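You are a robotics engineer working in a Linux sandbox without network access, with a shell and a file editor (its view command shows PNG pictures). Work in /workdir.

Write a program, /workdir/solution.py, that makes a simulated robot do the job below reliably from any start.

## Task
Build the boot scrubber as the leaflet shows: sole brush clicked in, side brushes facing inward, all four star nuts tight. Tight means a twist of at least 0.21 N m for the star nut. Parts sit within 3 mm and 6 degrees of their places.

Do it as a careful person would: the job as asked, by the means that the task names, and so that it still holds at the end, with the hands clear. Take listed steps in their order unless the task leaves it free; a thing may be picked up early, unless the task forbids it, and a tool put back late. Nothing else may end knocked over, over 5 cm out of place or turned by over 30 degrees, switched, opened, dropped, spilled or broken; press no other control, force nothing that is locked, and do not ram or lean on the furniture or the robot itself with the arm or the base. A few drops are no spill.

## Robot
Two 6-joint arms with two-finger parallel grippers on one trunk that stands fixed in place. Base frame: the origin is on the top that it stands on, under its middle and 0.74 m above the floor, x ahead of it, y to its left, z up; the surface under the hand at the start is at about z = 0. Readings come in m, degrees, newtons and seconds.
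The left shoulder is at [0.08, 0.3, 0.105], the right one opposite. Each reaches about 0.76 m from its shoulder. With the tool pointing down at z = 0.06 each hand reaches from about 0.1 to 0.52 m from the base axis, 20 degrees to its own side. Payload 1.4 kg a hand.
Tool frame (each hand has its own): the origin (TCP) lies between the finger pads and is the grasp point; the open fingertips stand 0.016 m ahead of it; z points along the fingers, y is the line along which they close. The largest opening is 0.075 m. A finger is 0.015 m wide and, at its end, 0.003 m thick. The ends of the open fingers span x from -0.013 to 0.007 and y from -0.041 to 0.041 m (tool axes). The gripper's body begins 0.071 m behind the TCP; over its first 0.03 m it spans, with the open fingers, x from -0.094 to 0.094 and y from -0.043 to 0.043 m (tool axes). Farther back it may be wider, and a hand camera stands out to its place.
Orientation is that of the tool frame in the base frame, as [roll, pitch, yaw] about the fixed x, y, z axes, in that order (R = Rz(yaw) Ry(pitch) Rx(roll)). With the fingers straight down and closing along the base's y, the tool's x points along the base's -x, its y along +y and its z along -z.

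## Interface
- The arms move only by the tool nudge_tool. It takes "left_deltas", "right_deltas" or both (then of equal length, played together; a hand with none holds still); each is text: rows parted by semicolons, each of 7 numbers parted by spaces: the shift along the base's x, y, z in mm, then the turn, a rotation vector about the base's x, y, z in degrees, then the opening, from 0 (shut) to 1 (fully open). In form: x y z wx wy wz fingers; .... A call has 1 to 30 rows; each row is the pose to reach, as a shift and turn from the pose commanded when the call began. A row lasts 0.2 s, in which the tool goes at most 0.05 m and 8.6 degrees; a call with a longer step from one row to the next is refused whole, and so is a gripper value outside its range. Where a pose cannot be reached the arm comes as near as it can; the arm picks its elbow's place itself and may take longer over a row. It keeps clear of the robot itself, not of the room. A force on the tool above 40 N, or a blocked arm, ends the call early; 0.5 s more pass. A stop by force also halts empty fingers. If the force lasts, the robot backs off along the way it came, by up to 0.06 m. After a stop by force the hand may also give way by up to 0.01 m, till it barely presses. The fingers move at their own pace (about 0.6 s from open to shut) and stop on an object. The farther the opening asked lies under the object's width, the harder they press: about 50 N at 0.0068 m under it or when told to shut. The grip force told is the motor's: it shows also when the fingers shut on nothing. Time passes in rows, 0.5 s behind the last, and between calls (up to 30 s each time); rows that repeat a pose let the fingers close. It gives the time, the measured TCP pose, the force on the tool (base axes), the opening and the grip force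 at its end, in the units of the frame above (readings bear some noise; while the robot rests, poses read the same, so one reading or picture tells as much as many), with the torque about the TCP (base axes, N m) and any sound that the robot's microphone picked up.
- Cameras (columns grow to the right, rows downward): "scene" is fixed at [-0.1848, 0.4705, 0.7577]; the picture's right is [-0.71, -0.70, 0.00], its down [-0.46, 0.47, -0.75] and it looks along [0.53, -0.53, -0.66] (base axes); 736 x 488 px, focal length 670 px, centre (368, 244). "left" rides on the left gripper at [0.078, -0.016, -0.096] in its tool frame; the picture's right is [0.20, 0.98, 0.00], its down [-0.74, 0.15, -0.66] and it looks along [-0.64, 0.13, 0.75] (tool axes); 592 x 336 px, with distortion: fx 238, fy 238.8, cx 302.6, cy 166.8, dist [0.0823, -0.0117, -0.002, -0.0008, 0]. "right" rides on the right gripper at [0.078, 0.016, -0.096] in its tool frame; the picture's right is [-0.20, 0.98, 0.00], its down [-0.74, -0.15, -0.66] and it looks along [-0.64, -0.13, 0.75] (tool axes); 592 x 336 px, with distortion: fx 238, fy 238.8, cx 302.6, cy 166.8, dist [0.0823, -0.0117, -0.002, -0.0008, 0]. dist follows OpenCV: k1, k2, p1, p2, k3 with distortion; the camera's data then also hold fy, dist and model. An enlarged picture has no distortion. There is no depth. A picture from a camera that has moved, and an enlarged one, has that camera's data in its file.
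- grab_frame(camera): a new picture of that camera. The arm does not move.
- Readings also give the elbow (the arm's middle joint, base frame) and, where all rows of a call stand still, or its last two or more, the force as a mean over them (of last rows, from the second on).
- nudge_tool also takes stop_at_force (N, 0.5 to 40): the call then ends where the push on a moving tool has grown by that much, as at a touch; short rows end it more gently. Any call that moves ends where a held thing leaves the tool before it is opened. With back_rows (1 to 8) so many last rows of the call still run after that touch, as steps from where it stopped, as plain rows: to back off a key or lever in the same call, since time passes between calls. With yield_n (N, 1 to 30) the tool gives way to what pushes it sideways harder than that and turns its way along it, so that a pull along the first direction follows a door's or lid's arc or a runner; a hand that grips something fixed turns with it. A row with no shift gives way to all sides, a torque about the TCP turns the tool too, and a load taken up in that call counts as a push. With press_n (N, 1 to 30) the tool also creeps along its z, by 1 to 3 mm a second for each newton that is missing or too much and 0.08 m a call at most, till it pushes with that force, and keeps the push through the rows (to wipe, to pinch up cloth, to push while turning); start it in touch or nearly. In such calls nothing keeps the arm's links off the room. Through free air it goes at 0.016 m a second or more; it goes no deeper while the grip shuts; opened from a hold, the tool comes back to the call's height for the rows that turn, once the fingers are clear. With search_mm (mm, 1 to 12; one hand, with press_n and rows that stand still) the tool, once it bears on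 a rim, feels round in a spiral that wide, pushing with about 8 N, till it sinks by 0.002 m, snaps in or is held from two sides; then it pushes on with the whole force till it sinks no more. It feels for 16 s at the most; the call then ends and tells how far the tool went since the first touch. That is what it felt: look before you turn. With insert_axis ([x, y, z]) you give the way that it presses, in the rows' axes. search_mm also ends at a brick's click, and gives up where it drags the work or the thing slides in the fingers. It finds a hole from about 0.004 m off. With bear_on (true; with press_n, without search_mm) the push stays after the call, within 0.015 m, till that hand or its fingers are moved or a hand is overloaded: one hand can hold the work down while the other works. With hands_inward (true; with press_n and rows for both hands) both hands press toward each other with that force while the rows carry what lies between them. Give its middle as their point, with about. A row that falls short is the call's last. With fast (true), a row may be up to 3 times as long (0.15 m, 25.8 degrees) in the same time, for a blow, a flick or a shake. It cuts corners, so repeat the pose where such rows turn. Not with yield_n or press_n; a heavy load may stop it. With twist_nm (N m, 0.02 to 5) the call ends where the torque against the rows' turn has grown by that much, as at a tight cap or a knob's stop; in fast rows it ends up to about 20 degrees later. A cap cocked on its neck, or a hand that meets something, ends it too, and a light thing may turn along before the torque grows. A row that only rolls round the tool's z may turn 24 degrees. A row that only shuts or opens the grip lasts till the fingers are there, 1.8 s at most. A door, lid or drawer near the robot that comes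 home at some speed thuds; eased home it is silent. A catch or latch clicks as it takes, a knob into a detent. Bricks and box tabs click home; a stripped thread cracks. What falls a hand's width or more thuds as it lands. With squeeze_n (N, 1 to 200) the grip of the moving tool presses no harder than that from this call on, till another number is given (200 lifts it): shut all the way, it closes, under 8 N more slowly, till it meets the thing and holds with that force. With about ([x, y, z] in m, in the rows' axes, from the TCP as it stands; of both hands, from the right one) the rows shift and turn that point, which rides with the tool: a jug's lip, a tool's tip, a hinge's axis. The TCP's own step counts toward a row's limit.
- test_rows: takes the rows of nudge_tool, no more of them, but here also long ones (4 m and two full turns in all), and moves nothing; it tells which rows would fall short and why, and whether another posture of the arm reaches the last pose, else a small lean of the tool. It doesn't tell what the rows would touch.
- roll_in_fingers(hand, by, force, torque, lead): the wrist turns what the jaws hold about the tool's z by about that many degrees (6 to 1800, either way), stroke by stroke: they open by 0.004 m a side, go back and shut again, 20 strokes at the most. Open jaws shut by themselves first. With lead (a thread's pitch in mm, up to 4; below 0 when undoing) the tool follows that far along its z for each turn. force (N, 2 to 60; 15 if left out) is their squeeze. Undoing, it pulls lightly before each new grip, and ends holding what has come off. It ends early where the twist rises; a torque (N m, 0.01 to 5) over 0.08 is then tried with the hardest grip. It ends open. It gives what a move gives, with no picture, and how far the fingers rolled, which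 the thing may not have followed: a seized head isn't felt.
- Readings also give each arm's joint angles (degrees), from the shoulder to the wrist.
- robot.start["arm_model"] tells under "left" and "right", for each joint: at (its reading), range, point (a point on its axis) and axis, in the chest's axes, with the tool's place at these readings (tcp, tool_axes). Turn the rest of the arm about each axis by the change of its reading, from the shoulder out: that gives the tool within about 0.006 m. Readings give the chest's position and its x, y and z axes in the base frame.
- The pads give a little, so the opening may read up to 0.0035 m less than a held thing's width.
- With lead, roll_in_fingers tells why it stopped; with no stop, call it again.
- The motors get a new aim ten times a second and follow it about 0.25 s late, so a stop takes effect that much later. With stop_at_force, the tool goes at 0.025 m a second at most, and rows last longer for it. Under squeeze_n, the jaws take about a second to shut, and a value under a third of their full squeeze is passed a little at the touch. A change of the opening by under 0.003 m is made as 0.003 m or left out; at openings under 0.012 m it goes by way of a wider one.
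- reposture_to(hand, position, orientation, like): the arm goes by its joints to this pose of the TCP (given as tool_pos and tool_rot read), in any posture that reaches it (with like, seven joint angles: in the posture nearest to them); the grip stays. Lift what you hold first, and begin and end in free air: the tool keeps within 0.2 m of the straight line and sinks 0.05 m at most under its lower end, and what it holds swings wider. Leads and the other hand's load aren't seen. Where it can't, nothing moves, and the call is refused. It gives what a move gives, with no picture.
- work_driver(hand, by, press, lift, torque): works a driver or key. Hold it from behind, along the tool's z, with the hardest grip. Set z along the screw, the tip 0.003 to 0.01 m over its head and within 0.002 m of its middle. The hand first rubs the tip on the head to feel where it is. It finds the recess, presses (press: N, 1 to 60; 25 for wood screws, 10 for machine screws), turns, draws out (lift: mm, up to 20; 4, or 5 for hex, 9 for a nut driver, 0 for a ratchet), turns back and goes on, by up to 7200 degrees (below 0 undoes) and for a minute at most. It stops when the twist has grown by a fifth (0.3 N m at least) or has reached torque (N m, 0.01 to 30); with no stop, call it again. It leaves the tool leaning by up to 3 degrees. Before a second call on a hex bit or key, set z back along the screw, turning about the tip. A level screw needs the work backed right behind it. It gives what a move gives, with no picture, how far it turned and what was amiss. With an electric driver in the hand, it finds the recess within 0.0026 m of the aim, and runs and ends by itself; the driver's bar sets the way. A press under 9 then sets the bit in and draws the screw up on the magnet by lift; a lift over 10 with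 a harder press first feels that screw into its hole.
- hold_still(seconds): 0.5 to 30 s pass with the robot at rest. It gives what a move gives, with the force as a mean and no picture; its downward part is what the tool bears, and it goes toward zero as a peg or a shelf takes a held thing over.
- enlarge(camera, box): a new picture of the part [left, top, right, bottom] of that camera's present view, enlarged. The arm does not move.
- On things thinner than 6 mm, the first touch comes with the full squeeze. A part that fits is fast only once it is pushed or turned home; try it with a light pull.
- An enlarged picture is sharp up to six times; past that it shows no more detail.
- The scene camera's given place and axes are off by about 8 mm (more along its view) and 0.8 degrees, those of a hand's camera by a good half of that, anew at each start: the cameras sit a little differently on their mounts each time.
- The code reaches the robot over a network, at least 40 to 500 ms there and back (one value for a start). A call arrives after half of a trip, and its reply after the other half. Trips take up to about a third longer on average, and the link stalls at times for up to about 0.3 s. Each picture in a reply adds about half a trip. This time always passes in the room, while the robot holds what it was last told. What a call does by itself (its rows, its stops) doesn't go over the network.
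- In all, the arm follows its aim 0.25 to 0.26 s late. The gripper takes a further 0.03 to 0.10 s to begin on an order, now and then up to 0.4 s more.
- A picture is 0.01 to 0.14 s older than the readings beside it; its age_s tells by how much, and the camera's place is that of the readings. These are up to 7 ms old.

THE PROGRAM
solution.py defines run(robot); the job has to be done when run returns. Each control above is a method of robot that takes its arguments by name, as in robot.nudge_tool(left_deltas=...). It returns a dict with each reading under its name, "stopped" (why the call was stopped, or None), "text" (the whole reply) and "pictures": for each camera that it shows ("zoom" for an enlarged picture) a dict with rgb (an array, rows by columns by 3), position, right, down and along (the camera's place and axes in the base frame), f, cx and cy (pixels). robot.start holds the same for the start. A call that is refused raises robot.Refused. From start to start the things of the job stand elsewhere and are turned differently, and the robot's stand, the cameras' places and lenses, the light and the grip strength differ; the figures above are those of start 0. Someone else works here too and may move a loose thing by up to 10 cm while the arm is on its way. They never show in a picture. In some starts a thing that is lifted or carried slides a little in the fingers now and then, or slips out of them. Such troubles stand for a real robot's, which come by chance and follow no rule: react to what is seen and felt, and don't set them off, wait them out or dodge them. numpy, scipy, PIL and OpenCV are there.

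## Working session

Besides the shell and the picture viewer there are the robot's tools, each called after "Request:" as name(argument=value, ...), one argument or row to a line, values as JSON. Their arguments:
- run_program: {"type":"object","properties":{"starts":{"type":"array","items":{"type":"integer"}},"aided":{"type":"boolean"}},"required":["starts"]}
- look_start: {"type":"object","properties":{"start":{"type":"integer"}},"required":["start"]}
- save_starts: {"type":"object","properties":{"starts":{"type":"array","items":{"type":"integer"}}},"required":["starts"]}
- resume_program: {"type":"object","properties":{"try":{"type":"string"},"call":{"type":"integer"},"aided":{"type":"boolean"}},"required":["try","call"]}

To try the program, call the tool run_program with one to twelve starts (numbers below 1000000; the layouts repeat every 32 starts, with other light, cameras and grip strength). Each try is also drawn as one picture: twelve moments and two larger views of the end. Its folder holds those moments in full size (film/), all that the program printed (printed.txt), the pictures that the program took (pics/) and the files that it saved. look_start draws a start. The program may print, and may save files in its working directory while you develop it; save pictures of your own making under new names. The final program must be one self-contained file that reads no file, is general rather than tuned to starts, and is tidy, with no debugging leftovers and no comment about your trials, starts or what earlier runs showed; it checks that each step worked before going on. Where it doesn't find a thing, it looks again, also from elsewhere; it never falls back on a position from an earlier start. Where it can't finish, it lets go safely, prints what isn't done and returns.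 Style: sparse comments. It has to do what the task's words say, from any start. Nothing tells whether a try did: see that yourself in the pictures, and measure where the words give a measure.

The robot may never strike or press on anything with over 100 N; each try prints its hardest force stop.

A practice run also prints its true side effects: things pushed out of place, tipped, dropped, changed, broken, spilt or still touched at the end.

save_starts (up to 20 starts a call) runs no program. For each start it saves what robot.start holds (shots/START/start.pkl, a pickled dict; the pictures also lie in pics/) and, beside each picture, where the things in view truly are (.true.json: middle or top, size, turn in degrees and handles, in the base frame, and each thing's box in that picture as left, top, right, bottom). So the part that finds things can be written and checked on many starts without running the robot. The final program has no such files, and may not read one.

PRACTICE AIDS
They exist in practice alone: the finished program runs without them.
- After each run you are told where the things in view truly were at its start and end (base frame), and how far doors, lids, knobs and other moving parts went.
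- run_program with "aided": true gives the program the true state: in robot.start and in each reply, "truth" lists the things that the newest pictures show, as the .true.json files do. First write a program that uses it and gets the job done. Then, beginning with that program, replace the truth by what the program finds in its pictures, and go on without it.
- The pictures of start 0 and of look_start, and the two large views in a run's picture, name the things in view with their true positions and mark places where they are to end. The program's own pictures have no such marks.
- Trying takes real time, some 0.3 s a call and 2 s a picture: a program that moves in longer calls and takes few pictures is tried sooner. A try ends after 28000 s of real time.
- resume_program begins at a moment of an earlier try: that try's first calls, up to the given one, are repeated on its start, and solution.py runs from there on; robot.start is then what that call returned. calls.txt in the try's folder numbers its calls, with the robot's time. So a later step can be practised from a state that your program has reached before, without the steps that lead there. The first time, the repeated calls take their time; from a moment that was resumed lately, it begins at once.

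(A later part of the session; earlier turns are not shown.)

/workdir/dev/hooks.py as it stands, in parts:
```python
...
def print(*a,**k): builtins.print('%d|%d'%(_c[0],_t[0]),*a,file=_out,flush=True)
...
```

View /workdir/runs/036_start227/film.png

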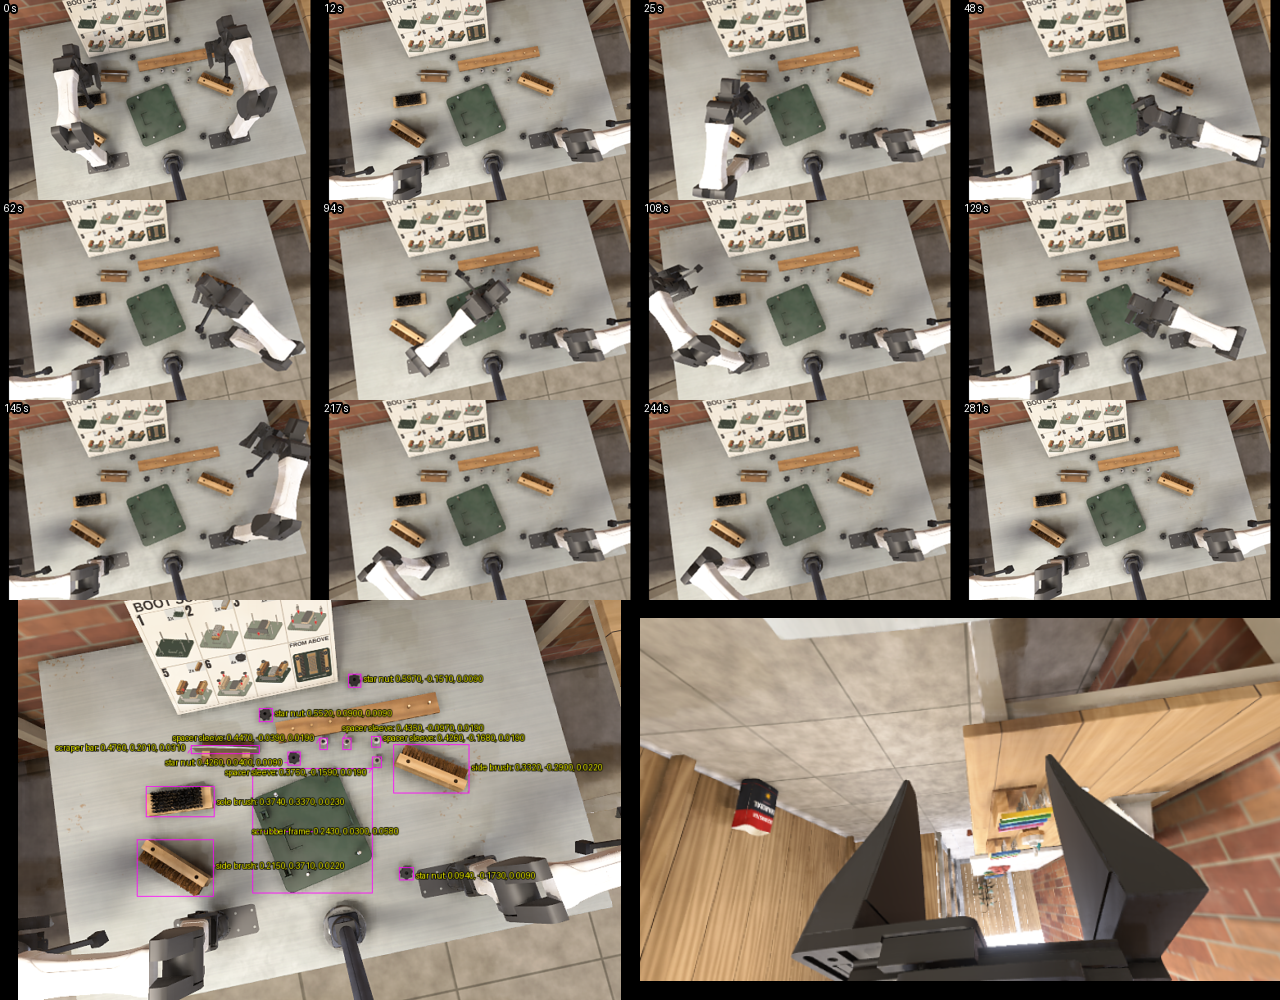

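```bash
cd /workdir && cat src/f_cell.py
```

```text
# ---------------------------------------------------------------- the work cell

LEVERS = np.array([0.5, 0.45, 0.4, 0.25, 0.2, 0.1])


class Cell:
    """What is known of the room, with looking and free moves."""

    def __init__(self, robot):
        self.robot = robot
        self.cal = Calibration(robot.start)
        self.heard = []
        self.arms = {h: Arm(robot, h, self.cal, self.heard) for h in HANDS}
        self.gains = {name: grey_balance(pic["rgb"]) for name, pic in robot.start["pictures"].items()}
        self.lens = {name: View(pic, self.gains[name]) for name, pic in robot.start["pictures"].items()}
        self.frame, self.things = Thing("frame", np.eye(4)), []
        self.rng = np.random.default_rng(1)
        self.leash = 0.33
        self.views, self.mishaps, self.stops, self.acting = [], [], [], None
        self.frame_views = {h: [] for h in HANDS}
        self.last_seen, self.searches, self.examined = {}, defaultdict(int), defaultdict(list)

    def other(self, arm):
        return self.arms[HANDS[arm.hand == "left"]]

    def standing(self, skip=()):
        held = [arm.held for arm in self.arms.values()]
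        return [t for t in [self.frame] + self.things if t not in held and t not in skip]

    def solids(self, skip=()):
        return [(t.shape, t.T) for t in self.standing(skip)]

    def clearance(self, arm, q, opening=None, held=True, skip=(), more=(), within=0.02):
        balls = arm.balls(q, opening, held)
        P, r = balls[:, :3], balls[:, 3]
        outward = np.linalg.norm(P[:, :2] - BASE[arm.hand][:2], axis=1) + r
        least = min((P[:, 2] - r + 0.006 * (r < 0.003)).min(), self.leash + within - outward.max(),
                    GUARDED[arm.hand].gap(np.eye(4), balls[:-3], within))
        low, high = (P - r[:, None]).min(0) - within, (P + r[:, None]).max(0) + within
        for t in [*self.standing(skip), *more]:
            middle = t.middle()
            if np.linalg.norm(middle - np.clip(middle, low, high)) < np.linalg.norm(t.shape.high - t.shape.middle):
                least = min(least, t.shape.gap(t.T, balls, within))
        return least

    def room(self, kind, T):
        """The gap between a part at pose T and what stands about."""
        return min(shape.gap(S, placed(T, BALLS[kind])) for shape, S in [(FIXTURES, np.eye(4)), *self.solids()])

    def arm_gap(self, arm, q):
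        A, B = arm.balls(q), self.other(arm).balls(self.other(arm).aim)
        return min(ball_gap(A, B), ball_gap(A[A[:, 3] > 0.009], B[B[:, 3] > 0.009]) - 0.03)

    def hub(self, arm, heading, roll, radius=0.3, height=0.21):
        """Joints for a drawn-in pose above everything on the table."""
        p = BASE[arm.hand] * [1, 1, 0] + rz(heading) @ [radius, 0, height]
        q = ik(arm.hand, pose(tool_down(heading, (0.3 + 2 * (height - 0.15) + max(radius - 0.35, 0) * 1.5)), p))
        return np.r_[q[:5], roll]

    def raised(self, arm, q, by):
        T = shifted(arm.cal.tool(arm.hand, q), UP * by)
        for lean in (0, 0.15, 0.3, 0.45, 0.6):
            up = arm.cal.joints(arm.hand, pose(rz(q[0]) @ ry(-lean) @ rz(-q[0]) @ T[:3, :3], T[:3, 3]))
            if margin(up) > 1:
                return up
        return q

    def route(self, arm, goal, room):
        ends = [(fk(arm.hand, q), min(self.clearance(arm, q, within=room), self.arm_gap(arm, q))) for q in (arm.aim, goal)]
        known = {}

        def free(a, b):
            key = (a.tobytes(), b.tobytes())
            if key not in known:
                n = int(np.abs(b - a) @ LEVERS / 0.02) + 2
                known[key] = all(clear(a + (b - a) * u) for u in self.rng.permutation(n)[:, None] / n + 1 / n)
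            return known[key]

        def clear(q):
            T = fk(arm.hand, q)
            need = min(room, *(gap - 0.002 + 0.12 * apart(T, E)[0] for E, gap in ends))
            if any(np.abs(q - stop) @ LEVERS < 2.5 * need for who, stop in self.stops if who is arm):
                return False
            return self.clearance(arm, q, within=room) >= need and self.arm_gap(arm, q) >= need

        def vias(q):
            back = self.cal.joints(arm.hand, backed(self.cal.tool(arm.hand, q), 0.06))
            return [q] + [self.raised(arm, q, by) for by in (0.04, 0.08, 0.14)] + [back] * (margin(back) > 1)

        paths = [[a, b, goal] for a in vias(arm.aim) for b in vias(goal)]
        for size in ((0.38, 0.2), (0.3, 0.21), (0.24, 0.22), (0.28, 0.3)):
            hubs = [self.hub(arm, q[0], q[5], *size) for q in (arm.aim, goal)]
            paths += [[a, *hubs, b, goal] for a in vias(arm.aim) for b in vias(goal)]
        paths.sort(key=lambda path: np.abs(np.diff([arm.aim] + path, axis=0)).max(1).sum())
        for path in paths:
            legs = [(a, b) for a, b in zip([arm.aim] + path, path) if np.abs(a - b).max() > 1e-9]
            if all(free(a, b) for a, b in legs):
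                return [b for _, b in legs]
        return None

    def travel(self, arm, goal, room=0.018):
        """Moves through free air to joints or to a tool pose."""
        goal = arm.joints(goal) if goal.ndim == 2 else goal
        path = self.route(arm, goal, room)
        if path is None and not self.other(arm).held and not self.parked(self.other(arm)):
            self.park(self.other(arm))
            path = self.route(arm, goal, room)
        if path is None:
            path = self.route(arm, goal, room / 3)
        if path is None:
            raise Failed("no free way for the %s arm" % arm.hand)
        self.take(arm, path)

    def take(self, arm, path):
        """Follows a route; a place where that ends early is kept clear of from then on."""
        try:
            if path:
                arm.sweep(path)
        except Failed:
            if not arm.slipped():
                self.stops.append((arm, arm.q))
                self.get_clear(arm)
            raise

    def get_clear(self, arm, first=()):
        """Moves a hand a few centimetres: to one of the first poses, or else where it has most room."""
        def room(T):
            qs = [self.cal.joints(arm.hand, between(arm.aimed(), T, u)) for u in (0.3, 0.6, 1)]
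            if min(map(margin, qs)) < 0:
                return -np.inf
            return sum(min(self.clearance(arm, q, within=0.06), self.arm_gap(arm, q)) for q in qs)

        others = [shifted(arm.aimed(), 0.04 * unit([*xy, z])) for xy in ring(1, 8) for z in (0, 1)] + [shifted(arm.aimed(), UP * 0.04)]
        for T in [*first, *sorted(others, key=room)[:-6:-1]]:
            with suppress(Failed):
                arm.glide(T, 0.008)
                return arm.resync() if apart(arm.tool(), T)[0] > 0.007 else None

    def rest(self, arm):
        return self.hub(arm, arm.side * 1.4, 0, 0.27, 0.22)

    def parked(self, arm):
        return np.abs(arm.aim - self.rest(arm)).max() < 0.02

    def park(self, arm):
        for _ in range(3):
            path = self.route(arm, self.rest(arm), 0.018) or self.route(arm, self.rest(arm), 0.006)
            if path is None and not self.parked(arm):
                self.get_clear(arm)
                continue
            with suppress(Failed):
                return self.take(arm, path)

    def look(self, name, points=None, box=None):
        """A picture with the calibrated pose; enlarged to a box, or so as to show the given points."""
        arm, lens = self.arms.get(name), self.lens[name]
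        if points is not None:
            lens.T = self.cal.camera(name, arm and arm.q)[0]
            uv = np.clip(lens.project(points), 0, lens.size)
            size = np.clip(max(np.ptp(uv, axis=0) / lens.size), 1 / 6, 1) * lens.size
            low = np.clip((uv.min(0) + uv.max(0) - size) / 2, 0, lens.size - size)
            box = *low, *(low + size)
        if box is None:
            reply = self.robot.grab_frame(camera=name)
        else:
            reply = self.robot.enlarge(camera=name, box=[int(v) for v in box])
        self.heard.append(reply.get("heard", ""))
        view = View(next(iter(reply["pictures"].values())), self.gains[name])
        view.name, view.q = name, arm and arm.sighted()
        view.arms = {h: (a.q, a.width) for h, a in self.arms.items()}
        self.place_view(view)
        self.expose(view)
        return view

    def expose(self, view):
        """Scales a picture so that the bare table always looks equally bright."""
        uv = np.stack(np.meshgrid(*[np.linspace(5, n - 6, 24) for n in view.size]), -1).reshape(-1, 2)
        P, colour = view.on_plane(uv, 0), sample(view.rgb, uv) * view.gains
        bare = (np.ptp(colour, axis=1) < 0.12 * colour.mean(1)) & (colour.mean(1) > 70) & (np.abs(P[:, :2] - [0.35, 0]) < [0.35, 0.6]).all(1)
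        bare[bare] = ~hidden(view, P[bare], view.hides + self.solids())
        if bare.sum() > 20:
            view.gains = view.gains * np.float32(160 / np.median(colour[bare]))

    def place_view(self, view):
        view.T = self.cal.camera(view.name, view.q)[0]
        view.hides = [(FIXTURES, np.eye(4))] + [s for h, state in view.arms.items() for s in self.arms[h].shapes(*state)]
        if view.name in HANDS:
            view.tool = self.cal.tool(view.name, view.q)

    def in_the_way(self, but):
        held = [(arm.held.shape, arm.tool() @ arm.in_hand) for arm in self.arms.values() if arm.held not in (None, *but)]
        return held + [(t.shape, t.T) for t in self.standing(but) if t.kind != "wall"]

    def outline(self, thing):
        """A thing's shape and what lies before it; the frame comes with the parts that are fixed on it."""
        fixed = [t for t in self.things if t.checked and t.kind != "nut"] if thing is self.frame else []
        parts = [(thing.shape, np.eye(4), 1)] + [(t.shape, t.place, 0.5 * (t.kind != "sleeve")) for t in fixed]
        return joined(parts), self.in_the_way([thing, *fixed])

    def sight_landmark(self, view, thing, mark, need):
        """Fits a landmark in a view and learns from it; gives its pose as this view has it, or None."""
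        shape, hides = self.outline(thing)
        cov = self.cal.spread(view.name, view.q, mark)
        sd = np.sqrt(np.diag(cov))
        start = np.clip(2.5 * (sd[:3].max() + 0.12 * sd[3:].max()), 0.004, 0.035)
        reaches = [r for r in (0.035, 0.025, 0.018, 0.012, 0.008, 0.005, 0.003) if r < start * 1.3] + [0.002, 0.001, 0.001]
        args = [view], shape, self.cal.place(mark), cov, reaches, hides
        fit = Fit(*args)
        if fit.support < (0.7 if start > 0.02 else 0.55) and start > 0.004 and fit.count > 100:
            size, axes = np.linalg.eigh(cov[:3, :3])
            steps = cov[:, :3] @ axes[:, 1:] / np.sqrt(size[1:])
            fit = max(fit, best_fit(np.vstack([ring(1.2, 6), ring(2.4, 8)]) @ steps.T, *args), key=lambda f: f.support)
        if fit.support < need:
            return None
        M = inv(view.T) @ fit.T
        measured = fit.T @ twist(np.linalg.solve(fit.info + 25 * np.eye(6), np.linalg.solve(cov, fit.x)))
        self.cal.add(view.name, view.q, inv(view.T) @ measured, fit.info, mark)
        thing.T = self.cal.place(mark)
        self.place_view(view)
        return view.T @ M

    def sight_frame(self, view, need=0.45):
        seen = self.sight_landmark(view, self.frame, 0, need)
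        self.place_frame()
        return seen

    def place_frame(self):
        self.frame.T = self.cal.place()
        for thing in self.things:
            if thing.seat is not None:
                thing.T = self.frame.T @ thing.place

    def sight_fingers(self, arm):
        return self.cal.sight_fingers(arm.hand, [View(self.robot.start["pictures"][arm.hand], self.gains[arm.hand]), self.look(arm.hand)])

    def viewpoints(self, arm, count, headings, good=lambda C: True):
        """Random joint poses above everything on the table, with their camera poses."""
        out = []
        for _ in range(8000):
            draw = self.rng.uniform
            q = self.hub(arm, draw(*headings), draw(-1.8, 1.8), draw(0.18, min(self.leash - 0.05, 0.48)), draw(0.17, 0.24))
            q[3:5] += draw(-0.4, 0.4), draw(-0.6, 0.6)
            if margin(q) < 3:
                continue
            T = self.cal.tool(arm.hand, q)
            C = T @ self.cal.eye(arm.hand)
            if T[2, 3] > 0.17 and good(C) and self.clearance(arm, q, within=0.04) > 0.035 and self.arm_gap(arm, q) > 0.03:
                out.append((q, C))
                if len(out) == count:
                    break
        return out

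    def calibrate(self, arm, wanted):
        """Shows the frame to a hand's camera from the poses that tell most about the arm."""
        middle = apply(self.frame.T, [0, 0, 0.02])

        def shows(C):
            x, y, z = apply(inv(C), middle)
            return z > 0.15 and abs(x / z) < 0.5 and -0.45 < y / z < -0.1

        def gain(q):
            M, J, noise = self.cal.expected(arm.hand, q)
            blur = np.diag([0.001] * 3 + [0.006] * 3) ** 2 * np.linalg.norm(M[:3, 3]) ** 2 + noise
            return np.linalg.slogdet(np.eye(6) + np.linalg.solve(blur, J @ self.cal.cov @ J.T))[1] - 0.8 * np.abs(q - arm.aim).max()

        heading = bearing(arm.hand, middle)
        poses, good = [q for q, _ in self.viewpoints(arm, 60, (heading - 0.7, heading + 0.7), shows)], 0
        for _ in range(min(wanted + 4, len(poses))):
            if good < wanted and self.visit(arm, poses.pop(int(np.argmax([gain(q) for q in poses])))):
                view = self.views[-1]
                corners = apply(self.frame.T, self.frame.shape.corners)
                if good and max(np.ptp(view.project(corners), axis=0) / view.size) < 0.6:
                    view = self.look(arm.hand, np.vstack([corners + 0.012, corners - 0.012]))
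                good += self.sight_frame(view) is not None
                self.frame_views[arm.hand].append(view)
        self.reconcile(arm.hand, self.frame_views[arm.hand])

    def agreement(self, views):
        """How well the frame fits these views with the calibration as it is."""
        self.place_frame()
        for view in views:
            self.place_view(view)
        return sum(Fit([view], self.frame.shape, self.frame.T, self.cal.spread(view.name, view.q), [0.002, 0.001, 0.001]).support
                   for view in views) / max(len(views), 1)

    def reconcile(self, hand, views):
        """One wrong fit can spoil an arm's calibration. Begins it anew from each view in turn, and keeps what suits them all best."""
        options = [(self.agreement(views), dict(vars(self.cal)))]
        for k in range(len(views)):
            if best_of(options)[0] < 0.66:
                self.cal.forget(hand)
                for view in views[-1 - k:] + views[:-1 - k]:
                    self.place_view(view)
                    self.sight_frame(view, 0.5)
                options.append((self.agreement(views), dict(vars(self.cal))))
        vars(self.cal).update(best_of(options)[1])
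        self.agreement(views)

    def visit(self, arm, q):
        """Goes there and keeps a picture."""
        try:
            self.travel(arm, q, 0.03)
        except Failed:
            return False
        self.views.append(self.look(arm.hand))
        return True
```

```bash
cd /workdir && sed -n 175,420p src/g_survey.py
```

```text
        return COUNT[kind] - len(self.all_of(kind))

    def free_seats(self, kind):
        taken = [t.seat for t in self.all_of(kind)]
        return [k for k in range(len(SEATS[kind])) if k not in taken]

    def bearers(self):
        """The things on which a small part can lie."""
        return [t for t in self.standing() if t.kind in ("frame", *HOLDERS) or "brush" in t.kind and t.seat is not None]

    def ground(self, P):
        """The height at which a small part would lie under these points."""
        z = np.zeros(P.shape[:-1])
        for t in self.bearers():
            Q = apply(inv(t.T), P)[..., :2]
            for box in t.shape.boxes[np.ptp(t.shape.boxes, axis=1)[:, :2].min(1) > 0.022]:
                z = np.maximum(z, apply(t.T, box)[:, 2].max() * ((Q > box[0, :2] + 0.002) & (Q < box[1, :2] - 0.002)).all(-1))
        return z

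    def under(self, point):
        return np.r_[point[:2], self.ground(np.r_[point[:2], 0])]

    def vacant(self, grow, bearers=()):
        """Where on the grid something not yet known can be."""
        P = level(0)
        free = ramp(self.in_reach(P), 0, 0.1)
        for t in set(self.standing()) - set(bearers):
            free *= ~footprint(t, P, grow)
        mounts = (np.abs(np.abs(GRID) - [0.06, 0.3]) < [0.048, 0.11]).all(2)
        return free * ~mounts * (np.linalg.norm(GRID, axis=2) > 0.055 + grow)

    def judge_large(self, kind, poses, views=None):
        models = [kind] + ["stand and bar"] * (kind == "stand" and self.missing("scraper bar"))
        args = poses, views or self.best_views(extremes(kind, poses[0]), 5), [0.012, 0.012, 0.002, 0.01, 0.01, 0.06]
        return best_of(self.judge(model, *args, [0.015, 0.01, 0.006, 0.003, 0.002, 0.001]) for model in models)

    def large_candidates(self, kind):
        feature, z, half = LARGE[kind]
        plan, weight = plan_view(self.views, z, feature, self.solids())
        places = rectangles(plan ** 2 * ramp(weight, 0, 0.2) * self.vacant(0), half, 12)
        if kind != "side brush":
            return [self.judge_large(kind, [T]) for T in places]
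        return [self.judge_large(kind, [T @ mm(x, 0, 0, turn) for x in (-10, 10) for turn in (0, 180)]) for T in places]

    def taken(self, kind, T):
        """Whether a known thing is where a part at pose T would be."""
        shape = SHAPES[kind]
        core = np.r_[apply(T, shape.middle), min(0.005, (shape.high - shape.middle).min() - 0.0035)]
        return any(t.shape.gap(t.T, core[None]) < 0 for t in self.standing() if t.kind != "board")

    def adopt(self, kind, found, need):
        for support, T in sorted(found, key=lambda f: -f[0]):
            if support > need and self.missing(kind) and not self.taken(kind, T):
                self.things.append(Thing(kind, levelled(kind, T)))
                self.searches[kind], self.examined[kind] = 0, []

    def tie_views(self):
        """Refines the calibration all over the table, with the large things as landmarks."""
        marks = {t: self.cal.new_landmark(t.T) for t in self.things if t.kind in LARGE}
        shown = [(sightliness(view, apply(t.T, t.shape.corners[::2]) + UP * 0.002, self.solids([t])).mean(), view, t)
                 for view in self.views for t in marks]
        for worth, view, thing in sorted(shown, key=lambda s: -s[0]):
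            if worth > 0.15:
                self.place_view(view)
                self.sight_landmark(view, thing, marks[thing], 0.55)
        for thing, mark in [(self.frame, 0), *marks.items()]:
            thing.T = self.cal.place(mark)
        for view in self.views:
            self.place_view(view)
        self.cal.settle()

    def find_leaflet(self, anyhow):
        """The leaflet stands behind the board, before the wall. If it isn't seen, all that room is kept clear of."""
        for board in self.all_of("board"):
            B = board.T @ pose(rz(np.pi * (board.T[:3, 1] @ board.T[:3, 3] < 0)))
            views = self.best_views(around(apply(B, [-0.14, 0.095, 0.02]), 0.012), 6)
            for turn in (0, 7, -7):
                support, T = self.judge("leaflet", [B @ mm(-x, 95, 0, turn) for x in range(-20, 300, 35)], views,
                                        [0.02, 0.02, 0.002, 0.01, 0.01, 0.06], [0.03, 0.02, 0.012, 0.008, 0.004, 0.003])
                if support > 0.45:
                    T = best_fit(np.outer(np.arange(-0.15, 0.16, 0.015), np.eye(6)[0]), self.views, SHAPES["leaflet's sides"], T,
                                 [0.2, 0.004, 0.002, 0.01, 0.005, 0.02], [0.012, 0.006, 0.003], self.solids()).T
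                    back = apply(inv(B) @ T, SHAPES["leaflet"].corners)[:, 1].max()
                    self.things += [Thing("leaflet", T), Thing("wall", B @ pose(None, [0, back, 0]))]
                    return True
            self.things += [Thing("wall", B @ mm(0, 55, 0))] * anyhow
            return anyhow

    def spots(self, kind, z, feature):
        """Where a small part may be, by a picture feature at this height over the ground."""
        bearers = [t for t in self.bearers() if feature is not darkness or t.kind != "sole brush"]
        plan, weight = plan_view(self.views, z + self.ground(level(0)), feature, self.solids())
        plan *= weight / (weight + 0.3) * self.vacant(0.008, bearers)
        plan = cv2.GaussianBlur(plan, (0, 0), 2) - cv2.GaussianBlur(plan, (0, 0), 9)
        return [self.under(GRID[at]) for at in self.likeliest(kind, plan, 12, 0.02, 0.07)]

    def likeliest(self, kind, score, count, spacing, floor):
        """A score's peaks: those near where a part was lost come first, and there are more after each search in vain."""
        if kind in self.last_seen:
            score = score * (1 + np.exp(-((GRID - self.last_seen[kind][:2]) ** 2).sum(2) / 0.2 ** 2))
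        return peaks(score, count + 6 * min(self.searches[kind], 3), spacing, floor)

    def judge_small(self, kind, poses):
        views = self.best_views(extremes(kind, poses[0]), 4)
        return self.judge(kind, poses, views, [0.007, 0.007, 0.002, 0.04, 0.04, 0.25], [0.009, 0.006, 0.003, 0.002, 0.001])

    def at_rest(self, kind, T):
        """How well a pose suits a part that lies on what is known, neither in it nor afloat, from 0 to 1."""
        gap = min(apply(T, SHAPES[kind].corners)[:, 2].min(), self.room(kind, T))
        printed = any(t.shape.gap(t.T, placed(T, BALLS[kind])) < 0.008 for t in self.all_of("leaflet"))
        return ramp(gap, -0.012, -0.003) * ramp(gap, 0.03, 0.005) * (not printed)

    def judge_freely(self, kind, T, views):
        """Judges a part's rough pose, and that pose rolled onto its other sides."""
        shape, hides = SHAPES[kind], self.solids()
        rolls = [rot(unit(longest(kind)) * k * np.pi / 2) for k in range(4 if "brush" in kind else 1)]
        poses = [T @ pose(R, shape.middle - R @ shape.middle) for R in rolls]
        fits = [Fit(views, shape, T, spread_about(T, shape.middle, [0.006] * 3 + [0.15] * 3), NARROWING[2:-1], hides) for T in poses]
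        poses = [fit.T for fit in sorted(fits, key=lambda fit: fit.support)[-2:]]
        support, T = self.judge(kind, poses, views, [0.002] * 3 + [0.015] * 3, NARROWING[4:])
        return support * self.at_rest(kind, T), T

    def tumbled(self, kind, near, spread, close=()):
        """The likely poses of a part that may lie any way up near a point."""
        def best(points, count):
            return [masked(view, self.standing(), points.mean(0)) for view in [*close, *self.best_views(points, count - len(close))]]

        poses = rummage(kind, near, spread, best(around(near, spread + 0.01), 6), self.rng)
        return [self.judge_freely(kind, T, best(extremes(kind, T), 5)) for T in poses]

    def strays(self, kind):
        """The likely poses of a lost long part, each time farther round the place where it was last."""
        places = self.last_seen.get(kind, self.frame.middle())[:2] + scatter(0.1 * min(self.searches[kind] + 1, 4), 0.16)
        return [found for xy in places for found in self.tumbled(kind, np.r_[xy, 0.02], 0.08)]

    def candidates(self, kind):
        """The likely poses of a kind of thing, each with its support in the pictures so far."""
        if kind in LARGE:
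            return self.large_candidates(kind)
        if kind == "scraper bar":
            return [self.judge_large(kind, [stand.T @ mm(0, 0, 8.5)]) for stand in self.all_of("stand")]
        spots = self.spots(kind, 0.011, darkness) if kind == "nut" else self.spots(kind, 0.037, boredness)
        return [self.judge_small(kind, rests(kind, at, [0])) for at in spots]

    def lying_sleeves(self):
        ground = self.ground(level(0))
        plan, weight = plan_view(self.views, 0.009 + ground, partial(sheen, raised=ground > 0), self.solids())
        plan *= weight / (weight + 0.3) * np.where(ground > 0, self.vacant(0.004, self.bearers()), self.vacant(0.01))
        plan = cv2.morphologyEx(cv2.GaussianBlur(plan, (0, 0), 0.8), cv2.MORPH_OPEN, np.ones((4, 4)))
        spots = self.likeliest("sleeve", cv2.GaussianBlur(plan, (0, 0), 2) - 2 * cv2.GaussianBlur(plan, (0, 0), 12), 9, 0.03, 0.05)
        return [best_of(self.tumbled("sleeve", np.r_[GRID[at], ground[at] + 0.009], 0.008)) for at in spots]

    def examine(self, kind, T):
        """Has a close look at a doubtful find; gives its support and pose."""
        shape = SHAPES[kind]
        middle = apply(T, shape.middle)
        views = self.close_looks(middle, np.linalg.norm(shape.high - shape.middle) + 0.018)
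        if kind in ROUND:
            args = views, [0.007, 0.007, 0.004, 0.15, 0.15, 0.25], [0.009, 0.006, 0.003, 0.002, 0.001]
            return self.judge(kind, [self.judge(kind, [T] + rests(kind, self.under(middle), TILTS[kind]), *args)[1]], *args)
        shifts = np.outer((0, -0.12, 0.12, -0.24, 0.24), longest(kind))
        turned = [np.eye(4)] + [mm(x, 0, 0, 180) for x in (0, -28) if kind == "side brush"]
        support, T = self.judge_large(kind, [T @ pose(None, d) @ S for S in turned for d in shifts], views)
        if kind not in LONG or support > PLAIN[kind]:
            return support, T
        return best_of([(support, T), *self.tumbled(kind, middle, 0.02, views)])

    def find(self, kind, trust=True):
        """Takes what is plain to see, then examines the other likely places."""
        found = self.candidates(kind)
        self.adopt(kind, found, PLAIN[kind] if trust else 1)
        if self.missing(kind):
            found += self.lying_sleeves() if kind == "sleeve" else self.strays(kind) if kind in LONG else []
        found = [(support, T) for support, T in found if support > 0.3 and not self.taken(kind, T)]
        found.sort(key=lambda f: sum(0.08 for T in self.examined[kind] if apart(T, f[1])[0] < 0.04) - f[0])
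        for _, T in found[:self.missing(kind) + 2]:
            if self.missing(kind) and not self.taken(kind, T):
                self.examined[kind].append(T)
                self.adopt(kind, [self.examine(kind, T)], PLAIN[kind] - 0.15)
        self.searches[kind] += bool(self.missing(kind))

    def close_looks(self, point, size, skip=()):
        """Enlarged pictures of a spot, from the sides that show it best."""
        options, views, solids = [], [], self.solids(skip)
        for arm in self.arms.values():
            lens, heading = self.lens[arm.hand], bearing(arm.hand, point)
            for q, lens.T in self.viewpoints(arm, 40, (heading - 0.8, heading + 0.8)):
                lens.hides = arm.shapes(q, arm.width)[:3]
                options.append((sightliness(lens, around(point, size / 2), solids, 2000).mean(), unit(lens.T[:3, 3] - point), arm, q))
        while options and len(views) < 3:
            worth, side, arm, q = options.pop(int(np.argmax([option[0] for option in options])))
            if worth < 0.003:
                break
            self.park(self.other(arm))
            if self.visit(arm, q):
                views.append(self.look(arm.hand, around(point, size)))
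                options = [(w * min(np.linalg.norm(s - side), 0.7), s, *rest) for w, s, *rest in options]
        return views

    def find_frame(self, view):
        """Seeks the frame anywhere in a view; gives how sure the find is, the view that it was fitted in, and the fit."""
        plan, weight = plan_view([view], PLATE / 1000, greenness)
        places = rectangles(np.where(weight > 0.01, plan, 0.3), (0.122, 0.114), 1, 0.3)
        if not places:
            return 0, view, None
        starts, spread = np.pad(scatter(0.04, 0.025), ((0, 0), (0, 4))), [0.03, 0.03, 0.03, 0.06, 0.06, 0.15]
        if view.name == "scene":
            view, starts, spread = self.look("scene", around(places[0][:3, 3], 0.17)), starts[:1], [0.02, 0.02, 0.012, 0.02, 0.02, 0.1]
        fits = [best_fit(starts, [view], self.outline(self.frame)[0], places[0] @ S, spread, NARROWING) for S in turns(4)]
        second, best = sorted(fits, key=lambda fit: fit.support)[-2:]
        return min(best.support, 0.25 + 2 * (best.support - second.support)), view, best

    def move_frame(self, view, fit):
        self.cal.loosen(0.05, fit.T)
        self.cal.add(view.name, view.q, inv(view.T) @ fit.T, fit.info)
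        self.place_frame()

    def frame_stays(self):
        """Whether the scene camera shows the frame about where it was."""
        self.cal.loosen(0.003)
        return self.sight_frame(self.look("scene", around(self.frame.T[:3, 3], 0.2)), 0.4) is not None

    def follow_frame(self):
        """Finds the frame again after it has been moved."""
        if self.frame_stays():
            return
        view, shape = self.look("scene", around(self.frame.T[:3, 3], 0.26)), self.outline(self.frame)[0]
        args = [view], shape, self.frame.T, [0.2, 0.2, 0.001, 0.003, 0.003, 1]
        starts = [[*at, 0, 0, 0, yaw] for at in scatter(0.11, 0.03) for yaw in np.arange(-2, 3) * 0.25]
        rough = sorted((Fit(*args, [0.02, 0.012, 0.006], start=x) for x in starts), key=lambda fit: fit.support)
        fit = best_fit([fit.x for fit in rough[-12:]], *args, NARROWING[1:])
        self.move_frame(view, fit) if fit.support > 0.45 else self.locate_frame()

    def locate_frame(self):
        found = [self.find_frame(self.look("scene"))]
        for heading in (0.8, 0.3, 1.1, -0.1):
            for arm in self.arms.values():
                if best_of(found)[0] < 0.6:
                    self.park(self.other(arm))
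                    if self.visit(arm, self.hub(arm, -arm.side * heading, 0, 0.24, 0.2)):
                        found += [self.find_frame(self.views[-1]), self.find_frame(self.look("scene"))]
        if best_of(found)[0] < 0.4:
            raise Failed("the frame isn't to be seen")
        self.move_frame(*best_of(found)[1:])

    def overview(self):
```

```bash
cd /workdir && ls runs/036_start227/pics | grep -v json | tr '\n' ' '; cut -c1-120 runs/036_start227/calls.txt | head -95 | awk '{printf "%s %s %s | ", $1,$2,$4}'; cat dev/mont.py
```

```text
000_left.png 000_right.png 000_scene.png 004_left.png 008_right.png 009_scene.png 010_zoom.png 013_left.png 015_left.png 018_left.png 020_left.png 023_left.png 025_left.png 031_right.png 033_right.png 034_zoom.png 037_right.png 039_right.png 042_right.png 044_right.png 047_zoom.png 048_zoom.png 049_zoom.png 050_zoom.png 051_zoom.png 052_zoom.png 053_zoom.png 054_zoom.png 055_zoom.png 056_zoom.png 059_left.png 061_left.png 064_left.png 066_left.png 069_left.png 071_left.png 074_left.png 076_left.png 082_right.png 084_right.png 086_right.png 089_right.png 093_right.png 095_right.png 098_right.png 100_right.png 104_left.png 105_zoom.png 110_right.png 111_zoom.png 117_left.png 118_zoom.png 122_zoom.png 125_zoom.png 128_zoom.png 131_zoom.png 135_zoom.png 138_zoom.png 141_zoom.png 144_zoom.png 148_zoom.png 151_zoom.png 154_zoom.png 157_zoom.png 1 1.8 nudge_tool | 2 5.5 nudge_tool | 3 5.6 grab_frame | 4 7.6 nudge_tool | 5 11.3 nudge_tool | 6 11.4 grab_frame | 7 11.7 grab_frame | 8 12.3 enlarge | 9 17.8 nudge_tool | 10 17.9 grab_frame | 11 22.3 nudge_tool | 12 22.4 grab_frame | 13 25.5 nudge_tool | 14 25.6 grab_frame | 15 28.9 nudge_tool | 16 29.0 grab_frame | 17 32.7 nudge_tool | 18 32.8 grab_frame | 19 35.9 nudge_tool | 20 36.0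 grab_frame | 21 41.0 nudge_tool | 22 47.9 nudge_tool | 23 48.7 nudge_tool | 24 48.8 grab_frame | 25 51.3 nudge_tool | 26 51.4 grab_frame | 27 51.5 enlarge | 28 56.6 nudge_tool | 29 56.7 grab_frame | 30 59.8 nudge_tool | 31 59.9 grab_frame | 32 61.8 nudge_tool | 33 61.9 grab_frame | 34 64.2 nudge_tool | 35 64.3 grab_frame | 36 68.3 nudge_tool | 37 68.4 enlarge | 38 68.6 enlarge | 39 68.8 enlarge | 40 69.0 enlarge | 41 69.1 enlarge | 42 69.3 enlarge | 43 69.5 enlarge | 44 69.6 enlarge | 45 69.8 enlarge | 46 70.0 enlarge | 47 88.4 nudge_tool | 48 88.5 grab_frame | 49 91.7 nudge_tool | 50 91.8 grab_frame | 51 93.8 nudge_tool | 52 93.9 grab_frame | 53 96.5 nudge_tool | 54 96.6 grab_frame | 55 102.9 nudge_tool | 56 103.0 grab_frame | 57 105.8 nudge_tool | 58 105.9 grab_frame | 59 108.4 nudge_tool | 60 108.5 grab_frame | 61 110.6 nudge_tool | 62 110.7 grab_frame | 63 115.5 nudge_tool | 64 122.3 nudge_tool | 65 123.2 nudge_tool | 66 123.2 grab_frame | 67 125.8 nudge_tool | 68 125.9 grab_frame | 69 127.5 nudge_tool | 70 127.6 grab_frame | 71 129.4 nudge_tool | 72 129.5 grab_frame | 73 136.9 nudge_tool | 74 138.1 nudge_tool | 75 138.2 grab_frame | 76 141.0 nudge_tool | 77 141.1 grab_frame | 78 145.0 nudge_tool | 79 145.1 grab_frame | 80 148.0 nudge_tool | 81 148.1 grab_frame | 82 152.3 nudge_tool | 83 187.9 nudge_tool | 84 188.0 grab_frame | 85 188.2 enlarge | 86 193.9 nudge_tool | 87 200.7 nudge_tool | 88 201.6 nudge_tool | 89 201.7 grab_frame | 90 201.8 enlarge | 91 208.6 nudge_tool | 92 209.4 nudge_tool | 93 216.7 nudge_tool | 94 217.7 nudge_tool | 95 217.8 grab_frame | import sys,cv2,numpy as np
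# usage: mont.py out cols width files...
out,cols,w=sys.argv[1],int(sys.argv[2]),int(sys.argv[3])
ims=[]
for f in sys.argv[4:]:
    im=cv2.imread(f); im=cv2.resize(im,(w,int(round(im.shape[0]*w/im.shape[1]))),interpolation=cv2.INTER_AREA if w<im.shape[1] else cv2.INTER_CUBIC)
    cv2.putText(im,f.split('/')[-1][:-4],(3,12),0,.45,(0,255,255),1); ims.append(im)
while len(ims)%cols: ims.append(np.zeros_like(ims[-1]))
rows=[]
for i in range(0,len(ims),cols):
    h=max(x.shape[0] for x in ims[i:i+cols])
    rows.append(np.hstack([np.pad(x,((0,h-x.shape[0]),(0,0),(0,0))) for x in ims[i:i+cols]]))
cv2.imwrite('/workdir/dev/v/'+out+'.png',np.vstack(rows))
```

```bash
cd /workdir && p=runs/036_start227/pics; python3 dev/mont.py m227 5 300 $p/104_left.png $p/105_zoom.png $p/110_right.png $p/111_zoom.png $p/117_left.png $p/118_zoom.png $p/122_zoom.png $p/125_zoom.png $p/128_zoom.png $p/131_zoom.png $p/135_zoom.png $p/138_zoom.png $p/141_zoom.png $p/144_zoom.png $p/157_zoom.png; python3 - <<'E'
import json,glob
for n in ['104_left','105_zoom','110_right','111_zoom','117_left','118_zoom','122_zoom','157_zoom']:
    d=json.load(open('/workdir/runs/036_start227/pics/%s.json'%n)); print(n,{k:d[k] for k in d if k in('position','along')})
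E
sed -n 420,520p src/g_survey.py
```

```text
104_left {'position': [0.02, 0.1947, 0.2877], 'along': [0.1947, -0.7657, -0.613]}
105_zoom {'position': [0.02, 0.1947, 0.2877], 'along': [0.1947, -0.7657, -0.6131]}
110_right {'position': [0.1761, -0.0626, 0.2609], 'along': [-0.2958, 0.856, -0.4242]}
111_zoom {'position': [0.1761, -0.0626, 0.2609], 'along': [-0.2958, 0.856, -0.4242]}
117_left {'position': [-0.1526, 0.2614, 0.3084], 'along': [-0.1066, -0.8675, -0.4858]}
118_zoom {'position': [-0.1526, 0.2614, 0.3084], 'along': [-0.1066, -0.8675, -0.4859]}
122_zoom {'position': [0.1608, 0.0345, 1.0878], 'along': [0.1202, -0.0233, -0.9925]}
157_zoom {'position': [0.1608, 0.0345, 1.0878], 'along': [0.1202, -0.0233, -0.9925]}
    def overview(self):
        """Keeps enlarged pictures of the scene camera's whole view."""
        self.views = [view for view in self.views if view.name != "scene"]
        for row in range(3):
            for column in range(3):
                box = (np.array([column, row, column, row]) * 0.3 + [0, 0, 0.4, 0.4]) * np.tile(self.lens["scene"].size, 2)
                self.lens["scene"].T = self.cal.camera("scene")[0]
                uv = self.lens["scene"].project(level(0, 10)[self.in_reach(level(0, 10)) > 0.2])
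                if ((uv > box[:2]) & (uv < box[2:])).all(1).sum() > 25:
                    self.views.append(self.look("scene", box=box))

    def in_reach(self, P):
        """How likely it is that a part lies at these points."""
        r = np.min([np.linalg.norm(P[..., :2] - BASE[h][:2], axis=-1) for h in HANDS], 0)
        return ramp(r, 0.82, 0.55) * ramp(r, 0.08, 0.12) * ramp(np.abs(P[..., 1]), 0.78, 0.55) * ramp(P[..., 0], 0, 0.12)

    def cover(self, arm, count, near=None):
        """Looks where the pictures so far show the least."""
        P, lens, solids = level(0.015, 8).reshape(-1, 3), self.lens[arm.hand], self.solids()
        wanted = self.in_reach(P) if near is None else np.exp(-((P - near)[:, :2] ** 2).sum(1) / 0.14 ** 2)
        enough = wanted.sum() * 0.002
        for t in self.standing():
            Q = apply(inv(t.T), P)
            wanted *= (np.maximum(t.shape.low - Q, Q - t.shape.high)[:, :2].max(1) > 0) | (t.kind == "board")
        wanted *= np.exp(-sum(sightliness(view, P, solids) for view in self.views))
        options = []
        for q, lens.T in self.viewpoints(arm, 80, sorted(np.array([-1.4, 1.2]) * arm.side)):
            lens.hides = arm.shapes(q, arm.width)[:3]
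            options.append((q, sightliness(lens, P)))
        for _ in range(min(count, len(options))):
            q, seen = options.pop(int(np.argmax([seen @ wanted / (3 + np.abs(q - arm.aim).max()) for q, seen in options])))
            if seen @ wanted > enough and self.visit(arm, q):
                wanted *= np.exp(-(seen + sightliness(self.views[-1], P, solids)) / 2)
        self.park(arm)

    def find_parts(self, kinds=COUNT, trust=True):
        for kind in kinds:
            if self.missing(kind):
                self.find(kind, trust)

    def find_seated(self):
        """A small part that is missing may be on a stud."""
        for kind, lifts in (("sleeve", [0]), ("nut", [0, 0.004, 0.008])):
            for seat in self.free_seats(kind) if self.missing(kind) else ():
                place, middle = SEATS[kind][seat], SHAPES[kind].middle
                support, T = self.judge_small(kind, [self.frame.T @ shifted(place, UP * lift) for lift in lifts])
                off = apply(inv(self.frame.T @ place) @ T, middle) - middle
                if support > PLAIN[kind] - 0.1 and np.hypot(*off[:2]) < 0.004 and self.missing(kind):
                    thing = Thing(kind, T)
                    thing.seat, thing.place = seat, shifted(place, UP * np.clip(off[2], 0, lifts[-1]))
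                    self.things.append(thing)
        self.place_frame()

    def survey(self):
        """Calibrates the arms and finds everything; they stay drawn in till the wall is known."""
        for arm in self.arms.values():
            arm.sweep([self.hub(arm, arm.q[0], 0, 0.24, 0.22)])
            self.park(arm)
            self.sight_fingers(arm)
        self.locate_frame()
        for attempt in range(4):
            for arm in self.arms.values():
                self.calibrate(arm, 3)
                self.cover(arm, 3)
            self.sight_frame(self.look("scene", around(self.frame.T[:3, 3], 0.17)))
            self.overview()
            self.things = []
            self.find("board")
            if self.find_leaflet(attempt > 1):
                break
        else:
            raise Failed("the peg board isn't to be seen")
        self.leash = 1.0
        for arm in self.arms.values():
            self.calibrate(arm, 4)
            self.cover(arm, 4)
        self.find_parts(LARGE)
        self.tie_views()
        self.find_parts(["scraper bar", *ROUND])
        for _ in range(2):
            if any(map(self.missing, COUNT)):
                for arm in self.arms.values():
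                    self.cover(arm, 4)
                self.find_parts()

    def survey_again(self, near=None):
        """Looks anew, round a point or everywhere, and forgets what no longer is where it was."""
        for arm in self.arms.values():
            self.park(arm)
        self.views = []
        self.overview()
        for arm in self.arms.values():
            self.cover(arm, 6 if near is None else 4, near)
        absent = [t for t in self.standing() if t.kind in COUNT and t.seat is None and self.is_absent(t)]
        self.things = [t for t in self.things if t not in absent]
        self.find_seated()
        self.find_parts(HOLDERS, trust=False)
        self.things += [t for t in absent if t.kind in HOLDERS and self.missing(t.kind)]
        self.find_parts(trust=False)

    def is_absent(self, thing):
```

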